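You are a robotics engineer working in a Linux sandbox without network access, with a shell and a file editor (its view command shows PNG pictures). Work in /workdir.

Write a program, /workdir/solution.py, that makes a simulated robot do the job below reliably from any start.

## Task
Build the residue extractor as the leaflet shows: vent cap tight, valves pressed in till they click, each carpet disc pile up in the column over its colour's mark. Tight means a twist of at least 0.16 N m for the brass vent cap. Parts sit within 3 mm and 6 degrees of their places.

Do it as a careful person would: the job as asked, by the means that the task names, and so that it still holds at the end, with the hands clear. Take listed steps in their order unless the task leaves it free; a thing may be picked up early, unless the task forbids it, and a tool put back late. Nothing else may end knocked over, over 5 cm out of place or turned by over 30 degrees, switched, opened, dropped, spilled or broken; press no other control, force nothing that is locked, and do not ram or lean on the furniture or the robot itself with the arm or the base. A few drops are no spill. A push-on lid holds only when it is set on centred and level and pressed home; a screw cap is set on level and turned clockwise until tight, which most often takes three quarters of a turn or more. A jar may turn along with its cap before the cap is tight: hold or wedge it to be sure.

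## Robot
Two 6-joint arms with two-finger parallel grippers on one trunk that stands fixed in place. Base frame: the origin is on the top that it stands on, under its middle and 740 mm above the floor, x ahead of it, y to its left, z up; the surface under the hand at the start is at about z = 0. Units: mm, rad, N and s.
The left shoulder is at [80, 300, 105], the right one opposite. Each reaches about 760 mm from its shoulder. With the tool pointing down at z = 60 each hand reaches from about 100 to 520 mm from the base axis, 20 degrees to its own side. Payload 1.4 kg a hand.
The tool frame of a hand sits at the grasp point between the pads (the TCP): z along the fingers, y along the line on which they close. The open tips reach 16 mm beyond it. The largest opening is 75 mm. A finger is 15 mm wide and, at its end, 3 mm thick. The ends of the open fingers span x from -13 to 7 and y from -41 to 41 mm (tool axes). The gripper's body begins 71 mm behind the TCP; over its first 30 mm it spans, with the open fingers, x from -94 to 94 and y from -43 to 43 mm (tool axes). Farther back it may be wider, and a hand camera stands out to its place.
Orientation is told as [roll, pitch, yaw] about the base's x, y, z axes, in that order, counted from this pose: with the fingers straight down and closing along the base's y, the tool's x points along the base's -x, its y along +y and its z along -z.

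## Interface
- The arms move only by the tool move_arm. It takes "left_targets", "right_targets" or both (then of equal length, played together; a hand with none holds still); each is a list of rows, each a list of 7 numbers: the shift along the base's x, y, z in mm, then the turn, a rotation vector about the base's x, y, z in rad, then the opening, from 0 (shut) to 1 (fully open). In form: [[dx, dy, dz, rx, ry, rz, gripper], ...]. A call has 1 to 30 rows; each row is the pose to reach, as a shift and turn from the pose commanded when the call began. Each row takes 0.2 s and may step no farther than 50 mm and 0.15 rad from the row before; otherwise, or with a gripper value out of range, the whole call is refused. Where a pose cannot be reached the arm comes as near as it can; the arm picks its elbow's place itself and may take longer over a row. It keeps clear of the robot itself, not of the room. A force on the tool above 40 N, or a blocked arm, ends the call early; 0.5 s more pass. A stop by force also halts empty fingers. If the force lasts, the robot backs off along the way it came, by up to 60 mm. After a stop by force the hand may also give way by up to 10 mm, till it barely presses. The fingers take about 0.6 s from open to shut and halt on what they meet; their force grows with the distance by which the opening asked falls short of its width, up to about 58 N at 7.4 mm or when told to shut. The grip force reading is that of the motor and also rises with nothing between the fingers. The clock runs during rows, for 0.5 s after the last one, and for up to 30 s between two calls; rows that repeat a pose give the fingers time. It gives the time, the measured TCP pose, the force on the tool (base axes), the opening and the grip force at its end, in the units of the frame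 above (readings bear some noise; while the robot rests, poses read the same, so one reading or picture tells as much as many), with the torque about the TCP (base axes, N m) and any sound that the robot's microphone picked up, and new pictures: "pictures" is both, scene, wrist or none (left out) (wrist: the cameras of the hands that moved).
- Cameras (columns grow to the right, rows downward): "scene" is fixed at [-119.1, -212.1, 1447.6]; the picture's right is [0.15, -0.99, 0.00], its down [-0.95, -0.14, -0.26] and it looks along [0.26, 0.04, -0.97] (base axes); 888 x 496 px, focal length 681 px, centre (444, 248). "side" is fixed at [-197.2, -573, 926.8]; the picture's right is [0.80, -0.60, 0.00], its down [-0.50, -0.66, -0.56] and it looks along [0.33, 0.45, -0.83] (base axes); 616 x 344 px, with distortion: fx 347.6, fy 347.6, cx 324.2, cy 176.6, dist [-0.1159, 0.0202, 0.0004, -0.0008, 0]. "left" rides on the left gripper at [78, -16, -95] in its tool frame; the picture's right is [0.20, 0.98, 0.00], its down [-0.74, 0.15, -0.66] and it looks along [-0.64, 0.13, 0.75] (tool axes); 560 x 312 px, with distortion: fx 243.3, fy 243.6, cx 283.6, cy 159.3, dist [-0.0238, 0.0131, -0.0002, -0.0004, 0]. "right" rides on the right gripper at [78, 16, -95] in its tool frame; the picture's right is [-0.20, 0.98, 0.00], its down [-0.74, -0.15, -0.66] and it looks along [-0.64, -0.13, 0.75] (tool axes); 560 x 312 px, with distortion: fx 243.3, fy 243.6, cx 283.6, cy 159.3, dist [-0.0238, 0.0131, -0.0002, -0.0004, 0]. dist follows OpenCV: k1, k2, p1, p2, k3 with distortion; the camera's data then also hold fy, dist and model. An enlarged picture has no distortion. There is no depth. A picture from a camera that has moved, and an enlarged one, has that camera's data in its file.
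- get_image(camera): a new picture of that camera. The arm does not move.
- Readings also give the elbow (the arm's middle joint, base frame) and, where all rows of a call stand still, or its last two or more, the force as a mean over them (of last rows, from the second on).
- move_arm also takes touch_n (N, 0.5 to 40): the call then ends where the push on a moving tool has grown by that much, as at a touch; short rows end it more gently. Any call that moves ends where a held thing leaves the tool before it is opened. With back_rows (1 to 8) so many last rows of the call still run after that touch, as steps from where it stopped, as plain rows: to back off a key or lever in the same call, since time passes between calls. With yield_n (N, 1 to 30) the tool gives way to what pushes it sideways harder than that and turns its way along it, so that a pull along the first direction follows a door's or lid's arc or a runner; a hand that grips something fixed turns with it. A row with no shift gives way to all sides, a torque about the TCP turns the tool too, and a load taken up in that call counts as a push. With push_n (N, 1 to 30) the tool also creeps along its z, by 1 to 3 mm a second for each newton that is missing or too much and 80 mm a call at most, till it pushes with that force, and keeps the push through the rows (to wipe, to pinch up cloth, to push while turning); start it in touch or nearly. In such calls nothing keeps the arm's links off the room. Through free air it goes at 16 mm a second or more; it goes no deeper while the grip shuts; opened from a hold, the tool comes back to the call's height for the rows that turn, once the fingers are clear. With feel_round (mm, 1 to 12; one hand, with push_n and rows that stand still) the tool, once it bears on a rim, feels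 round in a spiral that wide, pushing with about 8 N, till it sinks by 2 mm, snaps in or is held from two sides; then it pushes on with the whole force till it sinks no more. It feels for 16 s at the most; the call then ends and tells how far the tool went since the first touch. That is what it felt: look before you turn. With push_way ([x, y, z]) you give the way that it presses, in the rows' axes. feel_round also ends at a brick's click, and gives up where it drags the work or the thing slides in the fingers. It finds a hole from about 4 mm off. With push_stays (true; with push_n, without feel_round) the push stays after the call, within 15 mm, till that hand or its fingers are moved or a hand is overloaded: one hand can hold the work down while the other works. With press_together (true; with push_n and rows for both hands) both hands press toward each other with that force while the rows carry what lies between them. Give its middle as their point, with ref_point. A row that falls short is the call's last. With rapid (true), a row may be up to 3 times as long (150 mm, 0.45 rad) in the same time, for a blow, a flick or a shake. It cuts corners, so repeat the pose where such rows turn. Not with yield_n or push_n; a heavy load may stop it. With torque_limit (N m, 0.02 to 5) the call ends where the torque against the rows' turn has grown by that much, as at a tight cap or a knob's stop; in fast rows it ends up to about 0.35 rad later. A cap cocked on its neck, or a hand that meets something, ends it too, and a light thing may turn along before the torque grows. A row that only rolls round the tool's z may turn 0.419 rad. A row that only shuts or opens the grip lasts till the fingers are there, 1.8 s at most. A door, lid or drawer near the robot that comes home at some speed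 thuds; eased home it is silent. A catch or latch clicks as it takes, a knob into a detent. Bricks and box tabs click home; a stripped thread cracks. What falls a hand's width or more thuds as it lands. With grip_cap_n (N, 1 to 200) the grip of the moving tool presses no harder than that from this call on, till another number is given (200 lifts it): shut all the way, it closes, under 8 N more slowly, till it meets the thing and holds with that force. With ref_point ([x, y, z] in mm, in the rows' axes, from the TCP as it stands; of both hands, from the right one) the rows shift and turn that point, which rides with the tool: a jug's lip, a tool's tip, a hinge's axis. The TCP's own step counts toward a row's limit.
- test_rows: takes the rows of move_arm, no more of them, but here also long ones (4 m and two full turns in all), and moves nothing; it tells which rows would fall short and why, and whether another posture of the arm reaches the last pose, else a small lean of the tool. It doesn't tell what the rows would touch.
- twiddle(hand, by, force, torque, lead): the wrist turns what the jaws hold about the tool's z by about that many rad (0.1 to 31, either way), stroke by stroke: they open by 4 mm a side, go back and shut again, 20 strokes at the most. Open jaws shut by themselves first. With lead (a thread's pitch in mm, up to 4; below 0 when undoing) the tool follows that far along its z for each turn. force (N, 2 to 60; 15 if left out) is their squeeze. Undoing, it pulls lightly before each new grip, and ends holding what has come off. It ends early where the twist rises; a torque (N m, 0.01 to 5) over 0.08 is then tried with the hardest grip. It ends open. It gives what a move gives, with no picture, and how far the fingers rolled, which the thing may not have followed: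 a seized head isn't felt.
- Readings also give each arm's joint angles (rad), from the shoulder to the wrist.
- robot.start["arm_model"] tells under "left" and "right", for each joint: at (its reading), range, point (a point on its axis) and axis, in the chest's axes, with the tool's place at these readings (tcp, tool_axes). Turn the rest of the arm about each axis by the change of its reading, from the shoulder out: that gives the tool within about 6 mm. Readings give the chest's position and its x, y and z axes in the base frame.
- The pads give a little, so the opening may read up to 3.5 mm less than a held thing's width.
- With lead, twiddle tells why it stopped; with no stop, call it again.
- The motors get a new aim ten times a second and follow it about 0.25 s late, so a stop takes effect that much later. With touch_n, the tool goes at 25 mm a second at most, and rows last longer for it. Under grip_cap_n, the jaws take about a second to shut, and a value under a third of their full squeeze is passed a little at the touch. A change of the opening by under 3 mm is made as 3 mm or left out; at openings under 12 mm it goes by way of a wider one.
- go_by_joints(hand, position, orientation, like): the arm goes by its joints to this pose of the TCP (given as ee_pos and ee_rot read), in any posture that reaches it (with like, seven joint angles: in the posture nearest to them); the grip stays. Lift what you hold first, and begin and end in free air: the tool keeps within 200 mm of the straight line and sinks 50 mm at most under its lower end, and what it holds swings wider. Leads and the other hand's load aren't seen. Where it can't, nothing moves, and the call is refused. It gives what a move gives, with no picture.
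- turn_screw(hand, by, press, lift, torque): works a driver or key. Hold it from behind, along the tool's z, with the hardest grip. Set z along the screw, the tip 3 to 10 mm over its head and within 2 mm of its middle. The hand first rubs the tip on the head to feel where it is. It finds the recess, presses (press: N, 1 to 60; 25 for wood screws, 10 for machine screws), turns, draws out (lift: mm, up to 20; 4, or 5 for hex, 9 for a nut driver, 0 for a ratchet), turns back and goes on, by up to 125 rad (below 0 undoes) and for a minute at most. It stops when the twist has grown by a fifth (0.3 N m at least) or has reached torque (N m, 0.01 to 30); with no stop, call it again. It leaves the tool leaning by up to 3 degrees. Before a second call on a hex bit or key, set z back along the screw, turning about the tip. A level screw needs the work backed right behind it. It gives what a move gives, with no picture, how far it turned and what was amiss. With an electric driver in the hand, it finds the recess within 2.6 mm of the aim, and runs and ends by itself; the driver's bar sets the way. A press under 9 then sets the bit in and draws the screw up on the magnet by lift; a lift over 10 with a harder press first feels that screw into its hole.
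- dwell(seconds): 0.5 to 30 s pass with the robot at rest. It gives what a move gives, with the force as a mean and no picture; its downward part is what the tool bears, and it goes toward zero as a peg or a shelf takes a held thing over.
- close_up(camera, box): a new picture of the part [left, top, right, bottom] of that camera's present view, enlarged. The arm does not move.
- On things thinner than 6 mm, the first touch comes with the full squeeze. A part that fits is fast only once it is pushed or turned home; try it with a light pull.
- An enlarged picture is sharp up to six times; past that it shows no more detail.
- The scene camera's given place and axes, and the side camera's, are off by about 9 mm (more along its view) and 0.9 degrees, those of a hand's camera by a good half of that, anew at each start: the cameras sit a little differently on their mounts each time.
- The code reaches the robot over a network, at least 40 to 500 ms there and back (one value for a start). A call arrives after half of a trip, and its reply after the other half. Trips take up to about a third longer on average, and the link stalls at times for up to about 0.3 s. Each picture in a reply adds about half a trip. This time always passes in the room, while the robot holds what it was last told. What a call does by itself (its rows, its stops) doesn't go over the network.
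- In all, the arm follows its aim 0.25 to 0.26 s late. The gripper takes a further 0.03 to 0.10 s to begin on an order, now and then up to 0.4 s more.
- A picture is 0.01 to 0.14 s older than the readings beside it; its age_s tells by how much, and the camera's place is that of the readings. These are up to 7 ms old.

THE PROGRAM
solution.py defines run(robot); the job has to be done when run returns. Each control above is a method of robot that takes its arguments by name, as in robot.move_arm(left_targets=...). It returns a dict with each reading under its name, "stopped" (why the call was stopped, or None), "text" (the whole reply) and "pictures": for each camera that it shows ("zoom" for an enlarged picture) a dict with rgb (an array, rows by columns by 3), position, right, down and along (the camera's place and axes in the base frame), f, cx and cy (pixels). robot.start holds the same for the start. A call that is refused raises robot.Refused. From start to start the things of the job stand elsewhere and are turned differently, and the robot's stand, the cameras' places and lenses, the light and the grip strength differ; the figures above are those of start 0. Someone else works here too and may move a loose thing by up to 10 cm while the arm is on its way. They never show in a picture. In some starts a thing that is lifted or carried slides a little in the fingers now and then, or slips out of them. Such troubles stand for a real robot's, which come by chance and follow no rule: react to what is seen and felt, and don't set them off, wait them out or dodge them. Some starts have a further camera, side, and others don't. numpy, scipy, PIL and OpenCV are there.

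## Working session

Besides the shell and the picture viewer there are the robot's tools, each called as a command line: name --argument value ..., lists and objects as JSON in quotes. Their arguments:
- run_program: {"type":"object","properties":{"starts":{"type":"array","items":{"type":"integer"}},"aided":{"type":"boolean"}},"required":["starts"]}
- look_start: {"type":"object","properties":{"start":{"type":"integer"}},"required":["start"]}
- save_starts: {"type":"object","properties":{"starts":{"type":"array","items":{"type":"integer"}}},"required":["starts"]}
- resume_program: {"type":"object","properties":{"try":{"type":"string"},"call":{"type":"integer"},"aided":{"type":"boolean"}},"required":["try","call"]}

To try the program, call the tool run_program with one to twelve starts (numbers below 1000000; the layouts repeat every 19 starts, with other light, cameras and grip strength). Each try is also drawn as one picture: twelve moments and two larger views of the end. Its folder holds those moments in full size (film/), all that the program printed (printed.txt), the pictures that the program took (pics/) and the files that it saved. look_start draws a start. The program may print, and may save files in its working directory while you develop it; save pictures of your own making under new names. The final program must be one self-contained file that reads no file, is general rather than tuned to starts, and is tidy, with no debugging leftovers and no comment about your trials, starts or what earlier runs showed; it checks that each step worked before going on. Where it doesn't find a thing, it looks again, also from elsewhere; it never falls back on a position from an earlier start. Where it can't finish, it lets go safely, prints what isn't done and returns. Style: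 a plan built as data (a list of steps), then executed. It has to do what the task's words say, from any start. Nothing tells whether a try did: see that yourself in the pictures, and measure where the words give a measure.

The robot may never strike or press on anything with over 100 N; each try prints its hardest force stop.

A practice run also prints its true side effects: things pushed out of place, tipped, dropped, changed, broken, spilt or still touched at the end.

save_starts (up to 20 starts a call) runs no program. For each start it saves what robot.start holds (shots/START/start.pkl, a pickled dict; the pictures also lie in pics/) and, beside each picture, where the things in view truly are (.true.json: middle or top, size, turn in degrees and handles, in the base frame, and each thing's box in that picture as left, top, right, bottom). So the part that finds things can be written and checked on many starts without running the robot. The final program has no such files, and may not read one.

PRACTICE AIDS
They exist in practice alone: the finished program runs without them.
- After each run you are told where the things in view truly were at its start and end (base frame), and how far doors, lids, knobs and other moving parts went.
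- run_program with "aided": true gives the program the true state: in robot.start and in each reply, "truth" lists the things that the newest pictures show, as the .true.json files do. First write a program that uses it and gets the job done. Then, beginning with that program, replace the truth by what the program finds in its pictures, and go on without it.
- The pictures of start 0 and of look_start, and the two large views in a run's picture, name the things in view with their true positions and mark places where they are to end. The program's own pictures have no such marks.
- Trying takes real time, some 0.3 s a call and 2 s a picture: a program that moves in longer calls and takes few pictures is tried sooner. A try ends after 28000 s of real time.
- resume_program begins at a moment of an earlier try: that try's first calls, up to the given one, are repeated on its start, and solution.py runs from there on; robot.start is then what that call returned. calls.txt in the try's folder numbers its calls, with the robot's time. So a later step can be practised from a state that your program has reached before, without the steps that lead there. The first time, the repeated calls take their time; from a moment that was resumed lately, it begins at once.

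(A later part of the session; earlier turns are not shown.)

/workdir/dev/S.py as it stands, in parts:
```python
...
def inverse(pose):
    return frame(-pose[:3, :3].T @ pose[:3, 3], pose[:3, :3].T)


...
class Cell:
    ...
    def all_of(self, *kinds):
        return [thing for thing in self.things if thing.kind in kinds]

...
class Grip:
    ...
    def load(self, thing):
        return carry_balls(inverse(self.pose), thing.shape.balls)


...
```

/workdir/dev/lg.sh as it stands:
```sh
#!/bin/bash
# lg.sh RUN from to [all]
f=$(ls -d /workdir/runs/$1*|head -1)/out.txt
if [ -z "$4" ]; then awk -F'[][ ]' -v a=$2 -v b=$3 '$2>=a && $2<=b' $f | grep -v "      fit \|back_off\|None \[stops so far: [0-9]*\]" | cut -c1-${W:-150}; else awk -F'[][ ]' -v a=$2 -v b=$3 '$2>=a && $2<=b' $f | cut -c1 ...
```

run_program --starts '[275,277]'

```text
start 275: the program ran to its end; ended at 1784 s after 1458 calls; force stops 0; side effects: none; picture: runs/029_start275/film.png
truly, at the start (base frame, mm): orange vial rack middle [432.0, -15.0, 31.0], turned -89.0 degrees; white extractor lid middle [457.0, -232.0, 21.0], turned -91.0 degrees; collecting vial middle [121.0, -482.0, 28.0], turned 124.0 degrees; filter column middle [179.0, 11.0, 34.0], turned -163.0 degrees; blue carpet disc middle [388.0, -386.0, 10.0], turned 128.0 degrees; collecting vial middle [287.0, -330.0, 28.0], turned 164.0 degrees; filter column middle [424.0, 269.0, 34.0], turned 172.0 degrees; yellow carpet disc middle [329.0, -371.0, 11.0], turned 111.0 degrees; collecting vial middle [158.0, -93.0, 28.0], turned -88.0 degrees; filter column middle [257.0, 53.0, 34.0], turned 78.0 degrees; red carpet disc middle [199.0, -341.0, 7.0], turned 65.0 degrees; collecting vial middle [510.0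, -376.0, 28.0], turned -65.0 degrees; filter column middle [175.0, -44.0, 34.0], turned 156.0 degrees; green carpet disc middle [262.0, -474.0, 7.0], turned 156.0 degrees; teal flow valve middle [466.0, 159.0, 10.0], turned 62.0 degrees; teal flow valve middle [106.0, 7.0, 10.0], turned 129.0 degrees
truly, at the end (base frame, mm): orange vial rack middle [289.0, -111.0, 46.0], turned -90.0 degrees; white extractor lid middle [289.0, -109.0, 101.0], turned -90.0 degrees; filter column middle [289.0, -169.0, 164.0], turned -176.0 degrees; blue carpet disc middle [290.0, -50.0, 195.0], turned -161.0 degrees; filter column middle [290.0, -129.0, 164.0], turned 80.0 degrees; yellow carpet disc middle [290.0, -90.0, 195.0], turned -115.0 degrees; filter column middle [290.0, -50.0, 164.0], turned 63.0 degrees; red carpet disc middle [290.0, -129.0, 195.0], turned 156.0 degrees; filter column middle [290.0, -90.0, 164.0], turned 154.0 degrees; green carpet disc middle [289.0, -168.0, 195.0], turned -128.0 degrees; teal flow valve middle [289.0, -129.0, 127.0], turned 163.0 degrees; teal flow valve middle [289.0, -169.0, 127.0], turned 180.0 degrees; teal flow valve middle [289.0, -89.0, 127.0], turned 162.0 degrees; teal flow valve middle [289.0, -49.0, 127.0], turned 122.0 degrees; brass vent cap middle [290.0, -250.0, 89.0], turned -166.0 degrees; disc stand middle [276.0, -408.0, 9.0], turned -83.0 degrees
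Trouble: the disc has shifted in the fingers
Trouble: the fingers did not close on the disc as they should
Trouble: the disc has slid too far in the fingers
The extractor is built.

start 277: the program ran to its end; ended at 2505 s after 2185 calls; force stops 0; side effects: none; picture: runs/029_start277/film.png
truly, at the start (base frame, mm): orange vial rack middle [423.0, -260.0, 31.0], turned -80.0 degrees; white extractor lid middle [441.0, -474.0, 21.0], turned -90.0 degrees; collecting vial middle [562.0, -671.0, 28.0], turned 160.0 degrees; filter column middle [227.0, -147.0, 34.0], turned -173.0 degrees; blue carpet disc middle [347.0, -621.0, 15.0], turned -5.0 degrees; collecting vial middle [326.0, -565.0, 28.0], turned -148.0 degrees; filter column middle [220.0, -46.0, 42.0], turned -128.0 degrees; yellow carpet disc middle [208.0, -502.0, 7.0], turned -104.0 degrees; collecting vial middle [75.0, -544.0, 28.0], turned 63.0 degrees; filter column middle [89.0, -84.0, 34.0], turned -162.0 degrees; red carpet disc middle [129.0, -425.0, 7.0], turned 72.0 degrees; collecting vial middle [130.0, -563.0, 28.0], turned 122.0 degrees; filter column middle [462.0, -88.0, 34.0], turned -40.0 degrees; green carpet disc middle [366.0, -417.0, 7.0], turned -153.0 degrees; teal flow valve middle [135.0, 24.0, 10.0], turned -147.0 degrees; teal flow valve middle [162.0, -372.0, 10.0], turned 175.0 degrees
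truly, at the end (base frame, mm): orange vial rack middle [289.0, -310.0, 46.0], turned -90.0 degrees; white extractor lid middle [291.0, -310.0, 101.0], turned -90.0 degrees; collecting vial middle [289.0, -369.0, 47.0], turned 75.0 degrees; filter column middle [292.0, -372.0, 164.0], turned 94.0 degrees; blue carpet disc middle [291.0, -250.0, 195.0], turned 161.0 degrees; collecting vial middle [290.0, -290.0, 47.0], turned -16.0 degrees; filter column middle [290.0, -250.0, 164.0], turned -175.0 degrees; yellow carpet disc middle [291.0, -291.0, 195.0], turned -45.0 degrees; collecting vial middle [289.0, -250.0, 47.0], turned 152.0 degrees; filter column middle [292.0, -331.0, 164.0], turned 169.0 degrees; red carpet disc middle [293.0, -331.0, 195.0], turned 44.0 degrees; collecting vial middle [289.0, -329.0, 47.0], turned 105.0 degrees; filter column middle [291.0, -290.0, 164.0], turned -29.0 degrees; green carpet disc middle [294.0, -373.0, 195.0], turned -111.0 degrees; teal flow valve middle [291.0, -290.0, 127.0], turned -146.0 degrees; teal flow valve middle [291.0, -371.0, 127.0], turned -125.0 degrees
Trouble: the right arm was stopped: stopped in row 5 (right hand): the held thing left the tool; the commanded pose is now the measured one
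Trouble: the rack was not seen under the vial
Trouble: the valve is no longer where it was
The extractor is built.
```

View /workdir/runs/029_start277/film.png

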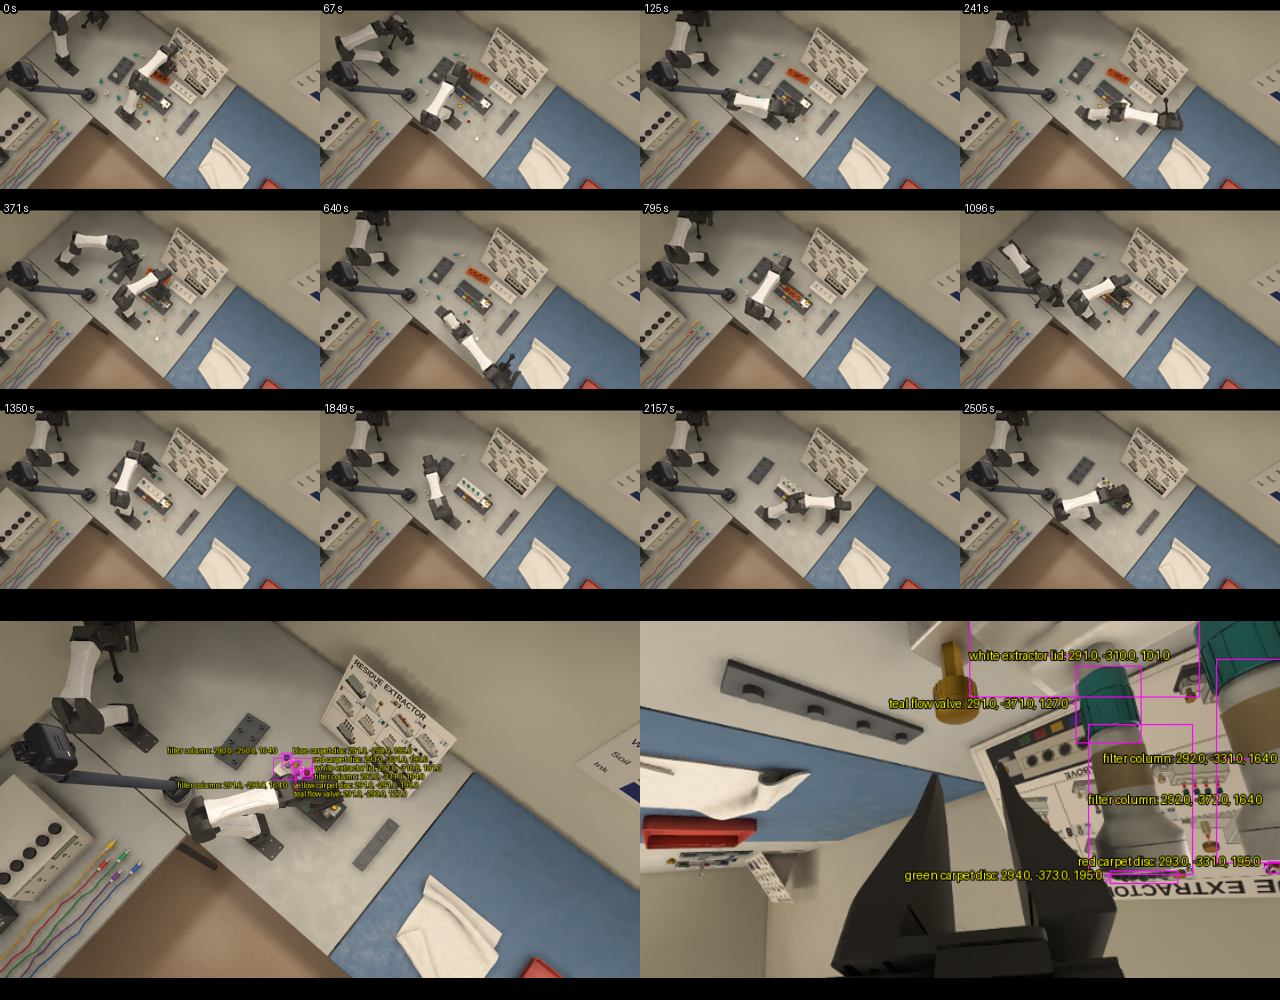

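```bash
cd /workdir; ls runs/029_start277 runs/029_start277/film; grep -E "TROUBLE|=====" runs/029_start277/out.txt | cut -c1-160
```

```text
runs/029_start277:
calls.txt
cp
dbg
film
film.png
log.pkl
out.txt
pics
printed.txt
snap
solution.py

runs/029_start277/film:
00_0s.png
01_67s.png
02_125s.png
03_241s.png
04_371s.png
05_640s.png
06_795s.png
07_1096s.png
08_1350s.png
09_1849s.png
10_2157s.png
11_2505s.png
[228 317s] ===== set the vent cap on cpu 83.18
[319 381s] ===== screw the vent cap tight cpu 87.62
[377 523s] ===== put the rack into the tank cpu 89.97
[387 539s]   TROUBLE the right arm was stopped: stopped in row 5 (right hand): the held thing left the tool; the commanded pose is now the measured one
[387 539s] ===== put the rack into the tank cpu 90.57
[554 721s] ===== put vial 1 into the rack cpu 115.58
[590 785s] ===== put vial 2 into the rack cpu 120.11
[633 854s] ===== put vial 3 into the rack cpu 125.85
[676 919s] ===== put vial 4 into the rack cpu 132.13
[726 973s]   TROUBLE the rack was not seen under the vial
[726 973s] ===== put vial 4 into the rack cpu 136.13
[815 1099s] ===== put the lid on cpu 144.38
[850 1152s] ===== set valve 1 into its port cpu 149.42
[971 1274s] ===== set valve 2 into its port cpu 156.53
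[1062 1339s] ===== set valve 2 into its port cpu 166.50
[1112 1405s] ===== set valve 3 into its port cpu 170.98
[1225 1467s] ===== set valve 3 into its port cpu 180.90
[1290 1546s] ===== set valve 4 into its port cpu 186.45
[1386 1618s] ===== set valve 4 into its port cpu 196.07
[1410 1633s]   TROUBLE the valve is no longer where it was
[1410 1633s] ===== set valve 4 into its port cpu 198.07
[1573 1830s] ===== put column 1 into its valve cpu 209.61
[1616 1898s] ===== put column 2 into its valve cpu 215.02
[1690 1974s] ===== put column 3 into its valve cpu 220.53
[1779 2058s] ===== put column 4 into its valve cpu 228.87
[1856 2135s] ===== put the blue disc into its column cpu 236.00
[1894 2200s] ===== put the yellow disc into its column cpu 240.83
[1952 2272s] ===== put the red disc into its column cpu 248.08
[2080 2366s] ===== put the green disc into its column cpu 260.10
[2111 2422s] ===== put the green disc into its column cpu 270.59
[2178 2487s] ===== END cpu 276.64
```

```bash
cd /workdir/dev; ./lg.sh 029_start277 1410 2190 | grep -vE "steer|stroke|dip" | cut -c1-200 | head -150
```

```text
[1410 1633s]     sightings valve0.56@[454,-349]
[1410 1633s]   TROUBLE the valve is no longer where it was
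[1410 1633s] ===== set valve 4 into its port cpu 198.07
[1410 1633s]   recover 0
[1412 1637s]   doubt [ 403.08 -283.31   49.32] 40
[1415 1646s]   complete
[1415 1646s]   visit [ 454.   -349.13    9.49] [[-64.64  55.04 166.41]]
[1417 1653s]   face right <(5, 3)> <function> -> True
[1417 1653s]   inspect right
[1418 1653s]   confirm right valve@[454,-349,9]
[1429 1653s]   PICK right valve@[457,-350,9] final lean 88 h 27 cost 0.05 3.07
[1431 1660s]   recheck right valve@[457,-350,9]
[1432 1660s]   confirm right valve@[457,-350,9] 0.48
[1437 1666s]     pinch 17.80 of 19 F 51.30
[1438 1667s]   insert right <Seat> <Stance>
[1443 1683s]   face left <(7, 3)> <function> [[-1.19 -0.91  2.86  0.01 -1.42 -0.37] [-1.19 -0.92  2.79  0.12 -1.42 -0.38] [-1.19 -0.9   2.91 -0.07 -1.
[1445 1683s]       group 3 m 0.62 n 313 sur 0 [-0.6  0.2  0.   0.  -0.2 -0.1]
[1445 1683s]   watchers [right left] [-0.42  0.69  0.58]
[1447 1683s]     placing valve aside 3.47 lean 1.27 depth -25.01 seen [valve lid]
[1457 1696s]     placing valve aside 2.68 lean 1.89 depth -6.54 seen [valve lid]
[1465 1704s]     placing valve aside 2.24 lean 0.94 depth -6.11 seen [valve lid]
[1475 1716s]     placing valve aside 2.37 lean 0.84 depth -4.42 seen [valve lid]
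[1484 1726s]     placing valve aside 3.29 lean 1.01 depth -4.80 seen [valve lid]
[1493 1736s]     placing valve aside 2.09 lean 0.98 depth -3.91 seen [valve lid]
[1503 1748s]     placing valve aside 2.75 lean 2.12 depth -2.87 seen [valve lid]
[1506 1752s]     placing valve aside 3.42 lean 1.47 depth 0.50 seen [valve lid]
[1506 1752s]   enter right [right left] <Seat> -> False
[1510 1755s]     placing valve aside 7.75 lean 2.84 depth -0.37 seen [valve lid]
[1513 1766s]   face left <(7, 3)> <function> [[-1.19 -0.77  2.77  0.23 -1.49 -0.67] [-1.2  -0.8   2.81  0.18 -1.51 -0.58] [-1.19 -0.9   2.91 -0.07 -1.
[1515 1766s]       group 5 m 0.38 n 263 sur 6 [ 0.2 -0.1  1.2  0.  -0.7 -0.2]
[1515 1766s]       NOFIT left rack m 0.17/0.24 n 205 sur 24 0.8px [ 4.5  1.  -0.8 -0.  -0.4  0.1]
[1515 1766s]       NOFIT left foot m 0.39/0.50 n 17 sur 1 0.6px [-0.4  0.   0.9 -0.   0.1  0. ]
[1515 1766s]   watchers [right left] [0.46 0.8  0.39]
[1517 1766s]     placing valve aside 7.16 lean 2.38 depth -2.21 seen [valve lid]
[1527 1779s]     placing valve aside 0.99 lean 2.80 depth -6.24 seen [valve lid]
[1536 1789s]     placing valve aside 3.80 lean 1.64 depth -0.17 seen [valve lid]
[1545 1798s]     placing valve aside 1.69 lean 1.89 depth -3.86 seen [valve lid]
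[1550 1803s]     placing valve aside 0.31 lean 0.39 depth -4.27 seen [valve lid]
[1554 1807s]     placing valve aside 0.55 lean 1.02 depth -2.54 seen [valve lid]
[1559 1811s]     placing valve aside 0.33 lean 2.32 depth -4.86 seen [valve lid]
[1562 1816s]     placing valve aside 2.04 lean 0.02 depth 0.67 seen [valve lid]
[1569 1825s]   ! move_arm None [heard: snap]
[1571 1827s]     pushed [ 1.15 -4.22 -2.94] heard: snap
[1571 1827s]   enter right [right left] <Seat> -> True
[1573 1830s] ===== put column 1 into its valve cpu 209.61
[1573 1830s]   PICK right column@[217,-51,43] final lean 32 h 60.50 cost 0.00 0.00
[1579 1850s]   recheck right column@[217,-51,43]
[1580 1850s]   confirm right column@[216,-51,43] 0.48
[1585 1857s]     pinch 27.90 of 28.80 F 19.90
[1586 1859s]   insert right <Seat> <Stance>
[1591 1874s]   face left <(7, 3)> <function> [[ 0.16 -0.46  1.86  1.2  -0.06 -0.07] [ 0.16 -0.44  1.81  1.23 -0.05 -0.07] [ 0.16 -0.48  1.94  1.14 -0.
[1593 1874s]       group 3 m 0.53 n 201 sur 0 [-0.2 -0.6  2.5 -0.2 -0.1 -0.1]
[1593 1874s]       NOFIT left strip m 0.44/0.47 n 60 sur 1 0.4px [-0.1  0.2 -0.9  0.1  0.   0. ]
[1593 1874s]   watchers [right left] [0.14 0.91 0.4 ]
[1595 1874s]     placing column aside 1.01 lean 0.32 depth -14.46 seen [column valve lid]
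[1602 1882s]     placing column aside 1.78 lean 0.53 depth -2.38 seen [column valve lid]
[1608 1888s]     placing column aside 1.13 lean 0.61 depth -2.60 seen [column valve lid]
[1611 1892s]     placing column aside 0.66 lean 1.34 depth 4.93 seen [column valve lid]
[1611 1892s]   enter right [right left] <Seat> -> True
[1616 1898s]     placing column aside 0.40 lean 1.48 depth 13.47 seen [column valve lid]
[1616 1898s]   verify <Seat> column@[283,-257,163] [right left] -> True
[1616 1898s] ===== put column 2 into its valve cpu 215.02
[1642 1898s]   PICK right column@[458,-99,33] final lean 40 h 60.50 cost 0.00 0.58
[1647 1922s]   recheck right column@[458,-99,33]
[1648 1922s]   confirm right column@[458,-99,33] 0.48
[1655 1931s]     pinch 27.90 of 28.80 F 20.10
[1656 1932s]   insert right <Seat> <Stance>
[1660 1946s]   face left <(7, 3)> <function> [[-0.31 -0.4   1.83  1.36 -0.59 -0.96] [-0.31 -0.38  1.73  1.43 -0.6  -0.95] [-0.32 -0.43  1.92  1.3  -0.
[1662 1946s]       group 5 m 0.47 n 293 sur 0 [0.5 0.6 0.3 0.  0.  0.1]
[1662 1946s]       NOFIT left rack m 0.18/0.27 n 189 sur 7 0.8px [-1.5  1.3 -1.   0.1  0.3  0. ]
[1662 1946s]   watchers [right left] [-0.46  0.79  0.41]
[1664 1946s]       NOFIT right lid m 0.57/0.73 n 15 sur 4 2.1px [ 0.6  0.4  0.6  0.1 -0.1 -0. ]
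[1664 1946s]     placing column aside 3.93 lean 2.99 depth -23.42 seen [valve lid column]
[1674 1958s]     placing column aside 2.44 lean 1.00 depth -2.17 seen [valve lid column]
[1679 1962s]     placing column aside 1.09 lean 1.52 depth -2.80 seen [valve lid column]
[1682 1964s]       NOFIT left lid m 0.34/0.33 n 73 sur 2 3.3px [0.2 0.1 0.1 0.1 0.1 0.1]
[1682 1964s]     placing column aside 1.31 lean 1.43 depth -2.77 seen [valve lid column]
[1685 1968s]       NOFIT left lid m 0.33/0.30 n 65 sur 1 3.2px [ 0.1 -0.   0.2 -0.1  0.2  0.1]
[1685 1968s]     placing column aside 0.37 lean 1.39 depth 6.89 seen [valve lid column]
[1685 1968s]   enter right [right left] <Seat> -> True
[1690 1974s]       NOFIT right lid m 0.62/0.62 n 14 sur 1 3.3px [ 0.9 -0.2  0.7 -0.  -0.2 -0. ]
[1690 1974s]     placing column aside 0.19 lean 1.43 depth 13.32 seen [valve lid column]
[1690 1974s]   verify <Seat> column@[282,-297,164] [right left] -> True
[1690 1974s] ===== put column 3 into its valve cpu 220.53
[1731 1974s]   PICK right column@[83,-85,33] final lean 40 h 60.50 cost 0.05 0.97
[1735 2003s]   recheck right column@[83,-85,33]
[1736 2003s]   confirm right column@[83,-85,33] 0.48
[1744 2014s]     pinch 28.10 of 28.80 F 16.10
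[1745 2015s]   insert right <Seat> <Stance>
[1749 2030s]   face left <(7, 3)> <function> [[-0.48 -0.45  1.86  1.3  -0.56 -0.85] [-0.47 -0.41  1.7   1.4  -0.56 -0.85] [-0.47 -0.47  1.94  1.24 -0.
[1751 2030s]       group 4 m 0.52 n 316 sur 1 [ 0.9 -0.3  1.8 -0.3 -0.3 -0.1]
[1751 2030s]       NOFIT left rack m 0.13/0.19 n 155 sur 2 0.8px [-1.   0.6 -0.6  0.1  0.1 -0.1]
[1751 2030s]   watchers [right left] [-0.47  0.79  0.41]
[1753 2030s]     placing column aside 0.72 lean 0.29 depth -39.00 seen [valve lid column]
[1760 2039s]     placing column aside 2.06 lean 2.00 depth -2.92 seen [column lid valve]
[1766 2044s]     placing column aside 1.34 lean 2.39 depth -2.89 seen [column lid valve]
[1771 2049s]     placing column aside 1.22 lean 2.65 depth -3.26 seen [column lid valve]
[1774 2052s]     placing column aside 0.68 lean 0.64 depth 7.25 seen [column lid valve]
[1774 2052s]   enter right [right left] <Seat> -> True
[1779 2058s]       NOFIT right lid m 0.49/0.49 n 15 sur 1 3.0px [ 0.8 -0.3  0.7 -0.  -0.2 -0. ]
[1779 2058s]       NOFIT left lid m 0.32/0.38 n 79 sur 0 3.0px [-0.3 -0.  -0.1 -0.   0.1  0. ]
[1779 2058s]     placing column aside 0.65 lean 1.09 depth 13.77 seen [valve column]
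[1779 2058s]   verify <Seat> column@[282,-338,164] [right left] -> True
[1779 2058s] ===== put column 4 into its valve cpu 228.87
[1817 2058s]   PICK right column@[221,-152,33] final lean 24 h 60.50 cost 0.01 1.52
[1821 2085s]   recheck right column@[221,-152,33]
[1822 2085s]       NOFIT right rack m 0.25/0.30 n 297 sur 2 1.7px [-0.5  0.3  0.1  0.3 -0.1 -0.2]
[1822 2085s]   confirm right column@[221,-152,33] 0.48
[1827 2092s]     pinch 28.30 of 28.80 F 16.90
[1828 2093s]   insert right <Seat> <Stance>
[1834 2114s]   face left <(7, 3)> <function> [[-0.24 -0.24  1.67  1.44  0.3   0.81] [-0.24 -0.24  1.62  1.47  0.32  0.8 ] [-0.24 -0.27  1.76  1.37  0.
[1836 2114s]       group 5 m 0.41 n 236 sur 1 [ 0.2  0.3 -1.   0.2  0.2  0.1]
[1836 2114s]       NOFIT left rack m 0.20/0.25 n 154 sur 12 0.6px [ 3.6  1.3 -1.   0.1 -0.2  0.2]
[1836 2114s]       NOFIT left foot m 0.36/0.52 n 14 sur 1 0.5px [-0.5 -0.1  0.8 -0.   0.1  0. ]
[1836 2114s]   watchers [right left] [0.45 0.8  0.4 ]
[1838 2114s]     placing column aside 2.53 lean 4.27 depth -17.68 seen [valve column lid]
[1843 2120s]       NOFIT left lid m 0.34/0.39 n 160 sur 1 3.7px [ 0.4 -0.1  0.7 -0.1 -0.1 -0.1]
[1843 2120s]     placing column aside 2.25 lean 0.78 depth -3.09 seen [valve column lid]
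[1848 2125s]       NOFIT left lid m 0.33/0.39 n 160 sur 2 3.7px [-0.3 -0.3  0.7 -0.1 -0.  -0.2]
[1848 2125s]     placing column aside 1.02 lean 1.29 depth -3.55 seen [valve column lid]
[1851 2128s]     placing column aside 0.40 lean 1.34 depth 5.84 seen [valve column lid]
[1851 2128s]   enter right [right left] <Seat> -> True
[1856 2135s]     placing column aside 0.82 lean 2.14 depth 13.51 seen [valve column lid]
[1856 2135s]   verify <Seat> column@[281,-381,163] [right left] -> True
[1856 2135s] ===== put the blue disc into its column cpu 236.00
[1856 2135s]   PICK right disc@[327,-631,15] final lean 24 h 10 cost 0.48 1.93
[1861 2154s]   recheck right disc@[327,-631,15]
[1862 2154s]   confirm right disc@[327,-631,15] 0.48
[1869 2163s]     pinch 19.90 of 19.50 F 11.20
[1870 2165s]   insert right <Seat> <Stance>
[1876 2186s]   face left <(12, 3)> <function> [[ 0.2  -0.32  1.7   1.36  0.   -0.04] [ 0.2  -0.3   1.67  1.39 -0.   -0.04] [ 0.2  -0.35  1.75  1.32 -0
[1878 2186s]       group 4 m 0.71 n 223 sur 2 [-0.5  0.3  2.1 -0.2 -0.1 -0.2]
[1878 2186s]   watchers [right left] [0.15 0.9  0.4 ]
[1880 2186s]     placing disc aside 2.44 lean 1.29 depth -6.33 seen [disc column]
[1887 2192s]     placing disc aside 1.66 lean 1.02 depth -3.11 seen [disc column]
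[1890 2196s]     placing disc aside 1.36 lean 1.71 depth 5.59 seen [disc column]
[1890 2196s]   enter right [right left] <Seat> -> True
[1894 2200s]     placing disc aside 0.48 lean 0.96 depth 9.67 seen [disc column]
[1894 2200s]   verify <Seat> disc@[283,-258,194] [right left] -> True
[1894 2200s] ===== put the yellow disc into its column cpu 240.83
[1910 2200s]   PICK right disc@[191,-508,6] final lean 24 h 10 cost 0.14 1.96
[1915 2224s]   recheck right disc@[191,-508,6]
[1916 2224s]   confirm right disc@[191,-508,6] 0.48
[1921 2231s]     pinch 20.20 of 19.50 F 8.90
[1922 2232s]   insert right <Seat> <Stance>
[1927 2250s]   face left <(12, 3)> <function> [[ 0.03 -0.34  1.71  1.36  0.03  0.06] [ 0.04 -0.32  1.65  1.39  0.05  0.06] [ 0.03 -0.35  1.75  1.33  0
[1929 2250s]       group 4 m 0.42 n 207 sur 1 [ 0.6  0.7 -1.   0.1 -0.1  0.1]
[1929 2250s]       NOFIT left rack m 0.29/0.22 n 121 sur 17 0.7px [ 3.1  0.9 -0.7  0.  -0.3  0.1]
[1929 2250s]   watchers [right left] [0.44 0.8  0.4 ]
[1931 2250s]     placing disc aside 0.92 lean 1.00 depth -16.23 seen [disc column valve]
```

```bash
cd /workdir/src; cat p13_fit.py
```

```text
# ---------------------------------------------------------------- assembling

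HOVER, NEAR = 14.0, 3.0
USUAL_PUSH, HARDEST_PUSH = 22.0, 32.0
CAP_TWIST, CAP_SQUEEZE, MOST_STROKES = 0.26, 38, 20
MOST_LEAN = {"rack": 0.035, "lid": 0.035, "valve": 0.2, "disc": 0.2}


@dataclass(frozen=True)
class Seat:
    """Where a part goes: in at a point of the part in another seat, or of the base.

    The fingers let go at one depth under that point, and the part sits within a range of depths.
    """
    kind: str
    on: "Seat"
    entry: tuple
    let_go: float
    depths: tuple
    snaps: bool = False
    pile: str = None

    def rests_on(self, other):
        return self == other or bool(self.on) and self.on.rests_on(other)


class Fitter:
    """Puts the parts into their seats and fastens them."""

    def __init__(self, scout):
        self.scout, self.cell, self.porter = scout, scout.cell, Porter(scout)
        self.filled, self.fastened, self.doubted = {}, set(), None

    def supports(self, seat):
        """The things under a seat, from the base upward."""
        return self.supports(seat.on) + [self.filled[seat.on]] if seat.on else self.cell.all_of("base")

    def entry(self, seat, depth=0.0):
        return self.supports(seat)[-1].pose @ frame(np.subtract(seat.entry, UP * depth))

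    def placing(self, seat, thing):
        """How far a part is off the middle of its seat's mouth, how much it leans, and how deep it is in."""
        local = inverse(turned_like(seat.kind, self.entry(seat), thing.pose)) @ thing.pose
        at_mouth = carry(local, UP * np.clip(-local[2, 3], 0, 12))
        return norm(at_mouth[:2]), norm(rotation_vector(local[:3, :3])), -local[2, 3]

    def sits(self, seat, thing, depths):
        aside, lean, depth = self.placing(seat, thing)
        return aside < 2.5 and lean < MOST_LEAN.get(thing.kind, 0.1) and depths[0] < depth < depths[1]

    def vacate(self, seat):
        for other in [other for other in self.filled if other.rests_on(seat)]:
            thing = self.filled.pop(other)
            self.fastened.discard(other)
            if other != seat and thing in self.cell.things:
                self.scout.forget(thing)

    def candidates(self, seat):
        """The parts that could go into a seat; one that sits badly in it comes first."""
        things = self.cell.all_of(seat.kind)
        if seat.pile:
            names = name_piles([thing.pile for thing in things])
            things = [thing for thing, name in zip(things, names) if name == seat.pile]
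        things = [thing for thing in things if thing not in self.filled.values()]
        return [thing for thing in things if thing.parent] or things

    def audit(self):
        """Looks, from the top down, whether the parts under a doubted seat still sit."""
        while self.doubted in self.filled and not self.verify(self.doubted, self.filled[self.doubted]):
            self.vacate(self.doubted)
            self.doubted = self.doubted.on
        self.doubted = None

    def install(self, seat):
        """Makes one trip toward getting a part into a seat."""
        if not self.candidates(seat):
            self.scout.complete()
        things = self.candidates(seat)
        if not things:
            raise Trouble(f"no {seat.kind} was found")
        if things[0].parent and self.verify(seat, things[0]):
            self.filled[seat] = things[0]
        if seat in self.filled or things[0] not in self.cell.things:
            return
        relay = Relay(self.cell, things, partial(self.berth_at, seat))
        trip = relay.first_trip() or self.clearing_trip(things)
        with trip.hand.trying(trip.take.tool):
            self.porter.pick(trip)
        with trip.hand.trying(trip.put.tool):
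            if trip.final:
                self.insert(trip.hand, seat, trip.put)
            else:
                self.porter.set_down(trip.hand, trip.put)

    def berth_at(self, seat, space, grips):
        """The ways to hold a part in its seat. The best have the wrist over it and its foot in sight."""
        poses = equivalents(seat.kind, self.entry(seat, seat.let_go))
        in_tank = max(0.0, carry(self.supports(seat)[0].pose, UP * TANK_RIM)[2] - self.entry(seat)[2, 3])
        prices = [[(3.0 if seat.snaps else 0.6) * max(0.0, (grip.lever / 240) ** 2 - 0.35)
                   + 3.0 * (seat.snaps and grip.lean > 1.6) + 0.5 * max(0.0, 4.5 - grip.tips)]
                  for grip in grips]
        return Berth(space, grips, poses, prices, seat.let_go + HOVER + in_tank, (5.0, 2.5), USUAL_PUSH * seat.snaps)

    def clearing_trip(self, things):
        """A trip that takes a neighbour away from parts that cannot be got at."""
        def gap(other):
            return min(other.solids.clearance(carry_balls(thing.pose, thing.shape.balls), 90)
                       for thing in things if thing is not other)

        others = [other for other in self.cell.all_of(*HOLDS) if not other.parent and [other] != things]
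        for other in sorted(others, key=gap)[:4]:
            trip = gap(other) < 90 and Relay(self.cell, [other], away=[thing.centre for thing in things]).first_trip()
            if trip:
                return trip
        for thing in things:
            self.scout.doubt(thing.centre, 40)
        raise Trouble(f"no way was found to bring a {things[0].kind} to its place")

    def watchers(self, hand, seat, stance, sights):
        """Brings the free hand's camera to look at a seat from the side, if it can from a new one;
        names the cameras to use."""
        cell, helper, entry = self.cell, self.cell.other(hand), self.entry(seat)
        own = unit(hand.camera.pose[:3, 3] - entry[:3, 3])
        rim = hand.load.shape.balls[hand.load.shape.balls[:, 2] < 10, :3]
        targets = carry(entry, rim[::1 + len(rim) // 16] + UP * NEAR)
        tool = turned_like(seat.kind, self.entry(seat, -NEAR), hand.load.pose) @ inverse(hand.load.local)

        def preference(joints, ways):
            return 4 * (ways @ own) ** 2 + sum(5 * (ways @ sight) ** 4 for sight in sights)

        postures = [solve_joints(hand.side, tool), hand.joints, solve_joints(hand.side, stance.tool)]
        postures = [joints for joints in postures if np.isfinite(joints).all()]
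        names = [hand.name, helper.name] if cell.face(helper, targets, preference, postures) else [hand.name, *cell.fixed]
        sights.append(unit(cell.lenses[names[1]].eye - entry[:3, 3]))
        for name in names:
            cell.take_bearings(cell.picture(name))
        return names

    def look_at(self, names, seat, thing, margin=12.0):
        """Fits a part and what it goes into in enlarged pictures, and returns what was seen."""
        points = np.vstack([thing.points, carry(self.entry(seat), [(16, 16, 0), (-16, -16, 0), (0, 0, -14)])])
        supports = self.supports(seat)
        return self.porter.look(names, [*supports[-2 if supports[-1].small else -1:], thing], points, margin)

    def look_afresh(self, hand, names, seat, thing, slide):
        """Looks at a part after it has touched its seat, which may have bent the arm and shifted it."""
        self.cell.filter.loosen(thing.slot, np.multiply(SLIDE, slide))
        hand.wrist.loosen()
        self.look_at(names, seat, thing, 16)
        return self.placing(seat, thing)

    def insert(self, hand, seat, stance):
        """Carries the load to its seat, steers it in under two cameras' eyes, and lets go."""
        cell, porter, thing, support = self.cell, self.porter, hand.load, self.supports(seat)[-1]
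        porter.bring(hand, stance)
        cell.filter.loosen(support.slot, np.multiply(support.sigmas, 0.3 if support.parent else 0))
        sights = []
        names = self.watchers(hand, seat, stance, sights)
        self.check_load(hand, names, seat, stance)
        if self.placing(seat, thing)[2] < -2 * HOVER:
            porter.move_load(hand, self.entry(seat, -HOVER))
        for guess in (0, 0, 1.3, -1.3, 2.5, -2.5):
            if self.line_up(hand, names, seat, guess) and self.enter(hand, names, seat):
                break
            hand.take_aim()
            rise = 2 * NEAR + max(0.0, self.placing(seat, thing)[2])
            porter.move_load(hand, shifted(thing.pose, UP * rise), free=False)
            self.look_afresh(hand, names, seat, thing, 1.0)
            names = self.watchers(hand, seat, stance, sights)
            self.look_at(names, seat, thing)
        else:
            raise Trouble(f"the {seat.kind} would not go in")
        if seat.let_go > 5 and not seat.snaps:
            porter.move_load(hand, self.entry(seat, seat.let_go), free=False)
        porter.let_go(hand, stance)
        self.leave(hand, names, seat, thing, stance)

    def leave(self, hand, names, seat, thing, stance):
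        """Draws the open hand off a part in its seat and, unless it has clicked, looks whether it sits."""
        clicked, sigmas = seat in self.fastened, [0.5, 0.5, 3, 0.04, 0.04, 0.01] if thing.small else [1, 1, 3, 0.015, 0.015, 0.01]
        home = self.entry(seat, seat.let_go if clicked else np.mean(seat.depths))
        thing.put(home, np.minimum(sigmas, 0.5) if clicked else sigmas, self.supports(seat)[-1])
        self.filled.pop(seat, None)
        if clicked:
            self.filled[seat] = thing
        self.porter.withdraw(hand, max(stance.rise, 25))
        if not clicked and not self.verify(seat, thing, names):
            raise Trouble(f"the {seat.kind} does not sit right")
        self.filled[seat] = thing

    def check_load(self, hand, names, seat, stance):
        """Checks that the right part is in the hand, held so that it can go in, and its seat is there."""
        thing, support = hand.load, self.supports(seat)[-1]
        seen = self.look_at(names, seat, thing, 25)
        if not {support, thing} <= seen:
            for each in self.cell.hands:
                each.wrist.loosen()
            self.cell.filter.loosen(thing.slot, np.multiply(SLIDE, 2))
            seen |= self.look_at(names, seat, thing, 50)
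        if support not in seen:
            self.doubted = seat.on
            raise Trouble(f"the {support.kind} was not seen under the {seat.kind}")
        if thing not in seen:
            raise Trouble(f"the {seat.kind} has shifted in the fingers")
        if seat.pile:
            self.scout.note_pile(self.cell.zoom(hand.name, thing.points, 40), thing)
            if thing not in self.candidates(seat):
                raise Trouble(f"the disc in the hand is not the {seat.pile} one")
        goal = turned_like(seat.kind, self.entry(seat, seat.let_go), thing.pose)
        space = Space(self.cell, hand, postures=[self.cell.parking(self.cell.other(hand))])
        if crowding(space, replace(stance, tool=goal @ inverse(thing.local), rise=seat.let_go + NEAR), -0.5) == math.inf:
            raise Trouble(f"the {seat.kind} has slid too far in the fingers")

    def shoulder_swing(self, hand):
        """The twist of the load's foot for each mm that the shoulder alone raises it."""
        twist = joint_twists(hand.side, hand.joints, hand.load.pose[:3, 3])[:, 1]
        return twist / twist[2], 1 / twist[2]

    def line_up(self, hand, names, seat, guess):
        """Steers the load to just over its seat, from where the shoulder alone can lower it in, and tells
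        whether it got there. The guess (mm) shifts that place in the direction that is least well seen."""
        thing, swing_up, stuck = hand.load, self.shoulder_swing(hand)[0], 0
        spread = self.cell.filter.relation(thing, self.supports(seat)[-1], thing.pose[:3, 3])[1][:2, :2]
        vague = np.linalg.eigh(spread)[1][:, 1]
        offset = swing_up * NEAR + np.r_[vague * math.copysign(1, vague @ [1, 0.3]) * guess, np.zeros(4)]

        def miss():
            entry, foot = turned_like(seat.kind, self.entry(seat), thing.pose), thing.pose[:3, 3]
            return foot, twist_between(thing.pose, nudged(entry, offset, entry[:3, 3]), foot)

        tolerances = (0.35, 0.35, 1.3, 0.03, 0.03, 0.1) if thing.small else (0.35, 0.35, 1.3, 0.01, 0.01, 0.004)
        scales = (np.eye(6) - np.outer(swing_up - np.eye(6)[2], np.eye(6)[2])) / np.c_[tolerances].T
        for _ in range(6):
            stuck += not hand.steer(miss, scales)
            self.look_at(names, seat, thing)
            if stuck == 3 or np.abs(scales @ miss()[1]).max() < 1.4:
                break
        return np.abs(scales @ miss()[1]).max() < 5

    def enter(self, hand, names, seat):
        """Lowers the load into the mouth of its seat, pushes it on if it has to snap in, and tells whether it is in."""
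        thing = hand.load
        tips = Grip(inverse(thing.local), hand.load_width).tips
        drop = np.clip(tips, 2.0, min(seat.let_go + 1, 5.0)) - self.placing(seat, thing)[2]
        hand.dip(-max(drop, 1.0) * self.shoulder_swing(hand)[1])
        aside, lean, depth = self.look_afresh(hand, names, seat, thing, 0.5)
        if seat.snaps and depth > 0.3 and aside < 2.5 and lean < 0.15:
            if self.bear_down(hand, thing):
                self.fastened.add(seat)
                return True
            aside, lean, depth = self.look_afresh(hand, names, seat, thing, 1.0)
        return (depth > np.clip(tips - 2.5, 0.6, 2.0) and aside < min(3.5, 0.7 + 0.8 * depth)
                and lean < 1.2 * MOST_LEAN.get(thing.kind, 0.1))

    def bear_down(self, hand, thing):
        """Pushes a gripped part straight down with growing force, and tells whether it clicked.
        The push ends early if the part goes down too easily or off to the side."""
        cell, start, shift, force = self.cell, hand.pose, np.zeros(3), 0.0
        foot, cell.sounds = carry(inverse(start), thing.pose[:3, 3]), ""
        give = joint_twists(hand.side, hand.joints, start[:3, 3])[:3] @ hand.bias(hand.joints, UP, foot)
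        with suppress(Trouble):
            while force < HARDEST_PUSH and shift[2] > -8 - 0.8 * force and norm(shift[:2]) < 10:
                clicked, force = cell.heard_click(), force + min(3.0, 20 / norm(give))
                goal = solve_joints(hand.side, shifted(start, UP * (shift[2] - 1)))
                hand.glide([goal], hold=2, free=False, force=-UP * force, point=foot, relax=False)
                shift = carry(hand.pose, foot) - carry(start, foot)
                if clicked:
                    break
        hand.take_aim()
        return cell.heard_click()

    def press_home(self, seat):
        """Takes a fresh grip on a valve that stands in its port, and pushes till it clicks."""
        cell, porter, thing, grips = self.cell, self.porter, self.filled[seat], grips_of(seat.kind)
        options = []
        for hand in cell.hands:
            berth = self.berth_at(seat, Space(cell, hand, [thing], postures=[cell.parking(cell.other(hand))]), grips)
            options += [(berth.stance(index).cost + grips[index].cost, hand, grips[index], berth.stance(index))
                        for index in np.argsort(berth.costs)[:12]]
        cost, hand, grip, stance = min(options, key=lambda option: option[0])
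        if cost == math.inf:
            raise Trouble(f"no hand can press the {seat.kind}")
        with hand.trying(stance.tool):
            porter.reach(hand, thing, grip, stance)
            porter.pinch(hand, thing, grip, SQUEEZES[seat.kind])
            if self.bear_down(hand, thing):
                self.fastened.add(seat)
            hand.set_fingers(stance.opening)
            self.leave(hand, [hand.name], seat, thing, stance)
            if self.placing(seat, thing)[2] < seat.let_go - 0.6:
                raise Trouble(f"the {seat.kind} has not clicked")
        self.fastened.add(seat)

    def verify(self, seat, thing, names=(), depths=None):
        """Looks, if need be from other sides, whether a part sits in its seat."""
        cell, seen = self.cell, False
        for attempt in range(3 if names else 2):
            if attempt or not names:
                hand = self.scout.visit(thing.centre, thing.sights[-3:])
                names = [hand.name] if hand else cell.fixed
                cell.filter.loosen(thing.slot, [0.5, 0.5, 2, 0.02, 0.02, 0.005])
            if thing in self.look_at(names, seat, thing, 20):
                seen = True
                if self.sits(seat, thing, depths or seat.depths):
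                    return True
        if not seen and thing in cell.things:
            self.scout.forget(thing)
        return False

    def best_stroke(self, cap):
        """The hand, grip and turns of the cap (clockwise) for the longest stroke with little lean."""
        cell, best = self.cell, (-math.inf, None, None, None)
        angles = np.arange(0, -4 * np.pi, -np.pi / 24)
        spins = np.array([turn(2, angle) for angle in angles])
        for grip, hand in itertools.product(sorted(grips_of("cap"), key=lambda grip: grip.lean), cell.hands):
            penalty = 2 * grip.lean + grip.cost
            if grip.lean > 1 or 3.3 - penalty < best[0]:
                continue
            space = Space(cell, hand, [cap], postures=[cell.parking(cell.other(hand))])
            tools = frame(cap.pose[:3, 3]) @ spins @ grip.pose
            joints, above = (solve_joints(hand.side, shifted(tools, UP * height)) for height in (0, 25))
            good = (joint_room(joints) > 0.2) & (joint_room(above) > 0.05)
            good[good] = [space.clearance(each, grip.width + 14) > 3 for each in joints[good]]
            for first in np.flatnonzero(good[:48]):
                count = min(26, int(np.argmin(np.r_[good[first:], False])))
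                score = count * np.pi / 24 - penalty - posture_cost(hand, joints[first:first + count]).mean()
                if count > 4 and score > best[0]:
                    best = (score, hand, grip, spins[first:first + count])
        if not best[1]:
            raise Trouble("no hand can turn the cap")
        return best[1:]

    def screw_tight(self, seat):
        """Turns the cap stroke by stroke, till two strokes in a row end at the wanted twist."""
        cell, porter, cap = self.cell, self.porter, self.filled[seat]
        hand, grip, spins = self.best_stroke(cap)
        start = frame(cap.pose[:3, 3]) @ spins[0]
        stance = Stance(0.0, start @ grip.pose, start, 25.0, grip.width + 14)
        porter.reach(hand, cap, grip, stance)
        stops = []
        while stops[-2:] != [True, True]:
            if len(stops) * len(spins) > 26 * MOST_STROKES:
                raise Trouble("the cap does not get tight")
            porter.pinch(hand, cap, grip, CAP_SQUEEZE)
            path = solve_joints(hand.side, frame(cap.pose[:3, 3]) @ spins @ grip.pose)
            stops.append(self.stroke(hand, path))
            hand.set_fingers(stance.opening)
            cell.filter.loosen(cap.slot, [0.1, 0.1, 1.0, 0.01, 0.01, 0])
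            hand.glide(path[np.argmin(norm(path - hand.joints, axis=1))::-1])
            self.look_at([hand.name], seat, cap, 25)
            porter.centre_on(hand, cap, grip, start)
        porter.withdraw(hand, stance.rise)
        if not self.verify(seat, cap, [hand.name], (9.3, 13)):
            if cap not in cell.things or not self.sits(seat, cap, seat.depths):
                self.vacate(seat)
            raise Trouble("the cap is not screwed down")
        self.fastened.add(seat)

    @staticmethod
    def stroke(hand, path):
        """One clockwise stroke under a light push; tells whether the twist has ended it."""
        try:
            hand.glide(path[1:], hold=2, free=False, force=-3 * UP, torque_limit=CAP_TWIST)
        except Trouble as trouble:
            if "torque grew" not in str(trouble):
                raise
            hand.take_aim()
            return True
        return False
```

```bash
cd /workdir/dev; cat > t110.py <<'E'
from d2 import *
import sys,glob
for run in sys.argv[1:]:
    for cp in sorted(glob.glob(f'/workdir/runs/{run}/cp/*.pkl'))[-6:]:
        job=pickle.load(open(cp,'rb')); c=job.cell; b=c.all_of('base')[0]
        print(run,cp[-8:])
        for seat,t in job.fitter.filled.items():
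            if t.kind in('lid','column','disc','valve'):
                L=S.inverse(b.pose)@t.pose
                print('   ',t.kind,L[:3,3].round(1),np.degrees(L[:2,2]).round(1),end=';')
                if t.kind=='lid': print()
        print()
E
python t110.py 029_start277 029_start275 2>&1 | cut -c1-700
```

```text
029_start277 1856.pkl
    lid [ 0.5  1.  80.9] [ 0.4 -0.1];
    valve [-59.7   0.4 110.8] [ 0.4 -0.1];    valve [-19.4   0.8 110.4] [-0.4  1.2];    valve [ 20.9   0.8 111.1] [0.3 1.9];    valve [ 60.9   1.1 109.3] [2.6 2. ];    column [-58.9   0.6 131.4] [-0.9 -0.8];    column [-19.4   1.6 131. ] [-0.4 -0.2];    column [ 21.8   1.5 131.3] [-0.8  2.1];    column [ 63.1   1.5 129.8] [0.6 2.7];
029_start277 1894.pkl
    lid [ 0.6  1.2 80.9] [ 0.3 -0. ];
    valve [-59.7   0.7 110.7] [0.3 0.1];    valve [-19.4   1.  110.3] [-0.5  1.2];    valve [ 20.9   0.9 111. ] [0.2 1.8];    valve [ 61.    1.2 109.3] [2.6 2. ];    column [-59.    0.7 131. ] [-0.8  0.2];    column [-19.4   1.8 131. ] [-0.4 -0.2];    column [ 21.8   1.6 131.2] [-0.8  2.1];    column [ 63.2   1.7 129.7] [0.6 2.7];    disc [-59.6   1.2 188.3] [-0.3  1. ];
029_start277 1952.pkl
    lid [ 0.7  1.1 80.9] [ 0.3 -0. ];
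    valve [-59.6   0.7 110.7] [0.3 0.1];    valve [-19.3   1.1 110.3] [-0.4  0.9];    valve [ 21.    0.9 111. ] [0.2 1.8];    valve [ 61.1   1.2 109.3] [2.6 2. ];    column [-59.    0.7 131. ] [-0.8  0.2];    column [-18.7   1.6 130.8] [-0.7  0.4];    column [ 21.9   1.6 131.2] [-0.8  2.1];    column [ 63.2   1.7 129.7] [0.6 2.7];    disc [-59.6   1.2 188.3] [-0.3  1. ];    disc [-19.2   2.6 188.1] [0.4 0.2];
029_start277 2080.pkl
    lid [ 0.7  1.1 80.7] [ 0.3 -0. ];
    valve [-59.6   0.7 110.6] [0.3 0.2];    valve [-19.3   1.1 110.2] [-0.4  0.9];    valve [ 21.    1.  110.7] [0.4 1.5];    valve [ 61.1   1.2 109.2] [2.6 2. ];    column [-59.    0.7 130.9] [-0.8  0.2];    column [-18.7   1.6 130.7] [-0.7  0.4];    column [ 22.3   1.6 131. ] [-0.8  2.1];    column [ 63.2   1.7 129.6] [0.6 2.7];    disc [-59.6   1.2 188.2] [-0.3  1.1];    disc [-19.2   2.6 188. ] [0.4 0.3];    disc [ 21.7   3.8 188.3] [1.1 2.4];
029_start277 2111.pkl
    lid [ 0.7  1.1 80.7] [ 0.3 -0. ];
    valve [-59.6   0.7 110.6] [0.3 0.2];    valve [-19.3   1.1 110.2] [-0.4  0.9];    valve [ 21.    1.1 110.8] [0.4 1.5];    valve [ 61.1   1.2 109.2] [2.6 2. ];    column [-59.    0.8 130.9] [-0.8  0.2];    column [-18.7   1.6 130.7] [-0.7  0.4];    column [ 22.3   1.7 131.1] [-0.8  2.1];    column [ 63.3   1.7 129.6] [0.6 2.7];    disc [-59.6   1.2 188.2] [-0.3  1.1];    disc [-19.2   2.6 188. ] [0.4 0.3];    disc [ 21.6   3.8 188.4] [1.2 2.3];
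029_start277 2178.pkl
    lid [ 0.7  1.3 80.7] [ 0.3 -0. ];
    valve [-59.6   0.8 110.6] [0.3 0.1];    valve [-19.3   1.2 110.2] [-0.4  0.9];    valve [ 20.9   1.2 110.8] [0.4 1.4];    valve [ 61.    1.2 109.3] [3.  2.3];    column [-59.    0.8 130.9] [-0.8  0.2];    column [-18.7   1.7 130.7] [-0.7  0.4];    column [ 22.3   1.8 131.1] [-0.8  2.1];    column [ 63.3   2.3 129.5] [0.8 2.3];    disc [-59.6   1.3 188.2] [-0.3  1. ];    disc [-19.2   2.7 188. ] [0.4 0.3];    disc [ 21.6   3.9 188.4] [1.2 2.3];    disc [ 64.    4.7 187.2] [1.5 2.5];
029_start275 1237.pkl
    lid [ 0.2 -0.6 81.1] [-0.3  0.2];
    valve [-60.2   0.1 110.7] [-0.3 -0.2];    valve [-19.9  -0.3 110.3] [-0.5  0.2];    valve [ 20.   -1.  111.1] [-0.5  1.1];    valve [ 60.3  -0.5 110.7] [-1.  -0.6];    column [-60.7  -0.4 129.6] [1.  0.5];    column [-21.   -0.6 130.3] [1.  0.5];    column [ 19.3   0.4 131.4] [ 0.4 -0.3];    column [ 60.1  -0.1 131.1] [-1.  -1.7];    disc [-59.3   0.4 187. ] [0.1 1.5];
029_start275 1247.pkl
    lid [ 0.2 -0.6 81.1] [-0.3  0.2];
    valve [-60.2   0.1 110.7] [-0.3 -0.2];    valve [-19.9  -0.3 110.3] [-0.5  0.2];    valve [ 20.   -1.  111.1] [-0.5  1.1];    valve [ 60.3  -0.5 110.7] [-1.  -0.6];    column [-60.7  -0.4 129.6] [1.  0.5];    column [-21.   -0.6 130.3] [1.  0.5];    column [ 19.3   0.4 131.4] [ 0.4 -0.4];    column [ 60.1  -0.1 131.1] [-1.  -1.7];    disc [-59.3   0.4 187. ] [0.1 1.5];
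029_start275 1283.pkl
    lid [ 0.2 -0.5 81.1] [-0.3  0.2];
    valve [-60.2   0.1 110.7] [-0.2 -0.2];    valve [-19.9  -0.3 110.2] [-0.5  0.3];    valve [ 20.   -0.9 111.1] [-0.5  1.1];    valve [ 60.3  -0.4 110.7] [-1.  -0.6];    column [-60.7  -0.4 129.6] [1.  0.5];    column [-21.   -0.1 129.8] [0.9 0.2];    column [ 19.3   0.4 131.4] [ 0.4 -0.4];    column [ 60.1  -0.1 131.1] [-1.  -1.7];    disc [-59.3   0.4 187. ] [0.1 1.5];
029_start275 1340.pkl
    lid [ 0.1 -0.5 81.1] [-0.3  0.2];
    valve [-60.2   0.1 110.7] [-0.2 -0.2];    valve [-20.   -0.3 110.2] [-0.6  0.3];    valve [ 20.   -0.9 111.1] [-0.5  1.1];    valve [ 60.3  -0.4 110.7] [-1.  -0.6];    column [-60.7  -0.4 129.6] [1.  0.5];    column [-21.4   0.2 129.9] [1.2 0. ];    column [ 19.2   0.4 131.5] [ 0.4 -0.4];    column [ 60.1  -0.1 131.1] [-1.  -1.7];    disc [-59.3   0.4 187.1] [0.1 1.5];    disc [-20.    0.9 187.2] [1.1 0.4];
029_start275 1417.pkl
    lid [ 0.1 -0.5 81.1] [-0.3  0.2];
    valve [-60.2   0.2 110.7] [-0.2 -0.2];    valve [-20.   -0.2 110.2] [-0.6  0.3];    valve [ 20.   -0.8 111. ] [-0.6  1.2];    valve [ 60.3  -0.4 110.7] [-1.  -0.6];    column [-60.7  -0.4 129.6] [1.  0.5];    column [-21.4   0.2 129.9] [ 1.2 -0. ];    column [ 19.    0.8 130.4] [ 0.4 -0.5];    column [ 60.1  -0.1 131.1] [-1.  -1.7];    disc [-59.4   0.4 187. ] [0.1 1.5];    disc [-20.    0.9 187.2] [1.1 0.4];    disc [ 19.5   0.1 188.3] [0.5 0.9];
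029_start275 1452.pkl
    lid [ 0.1 -0.4 81.1] [-0.3  0.1];
    valve [-60.2   0.2 110.7] [-0.2 -0.2];    valve [-20.   -0.2 110.2] [-0.6  0.3];    valve [ 20.   -0.8 111. ] [-0.6  1.2];    valve [ 60.3  -0.4 110.7] [-1.  -0.5];    column [-60.7  -0.4 129.6] [1.  0.5];    column [-21.4   0.2 129.9] [ 1.2 -0. ];    column [ 19.    0.8 130.4] [ 0.4 -0.5];    column [ 60.   -0.3 130.8] [-0.8 -1. ];    disc [-59.4   0.4 187. ] [0.1 1.5];    disc [-20.    0.9 187.2] [1.1 0.4];    disc [ 19.5   0.1 188.3] [0.6 0.9];    disc [ 59.   -1.3 188.6] [-1.  -0.6];
```

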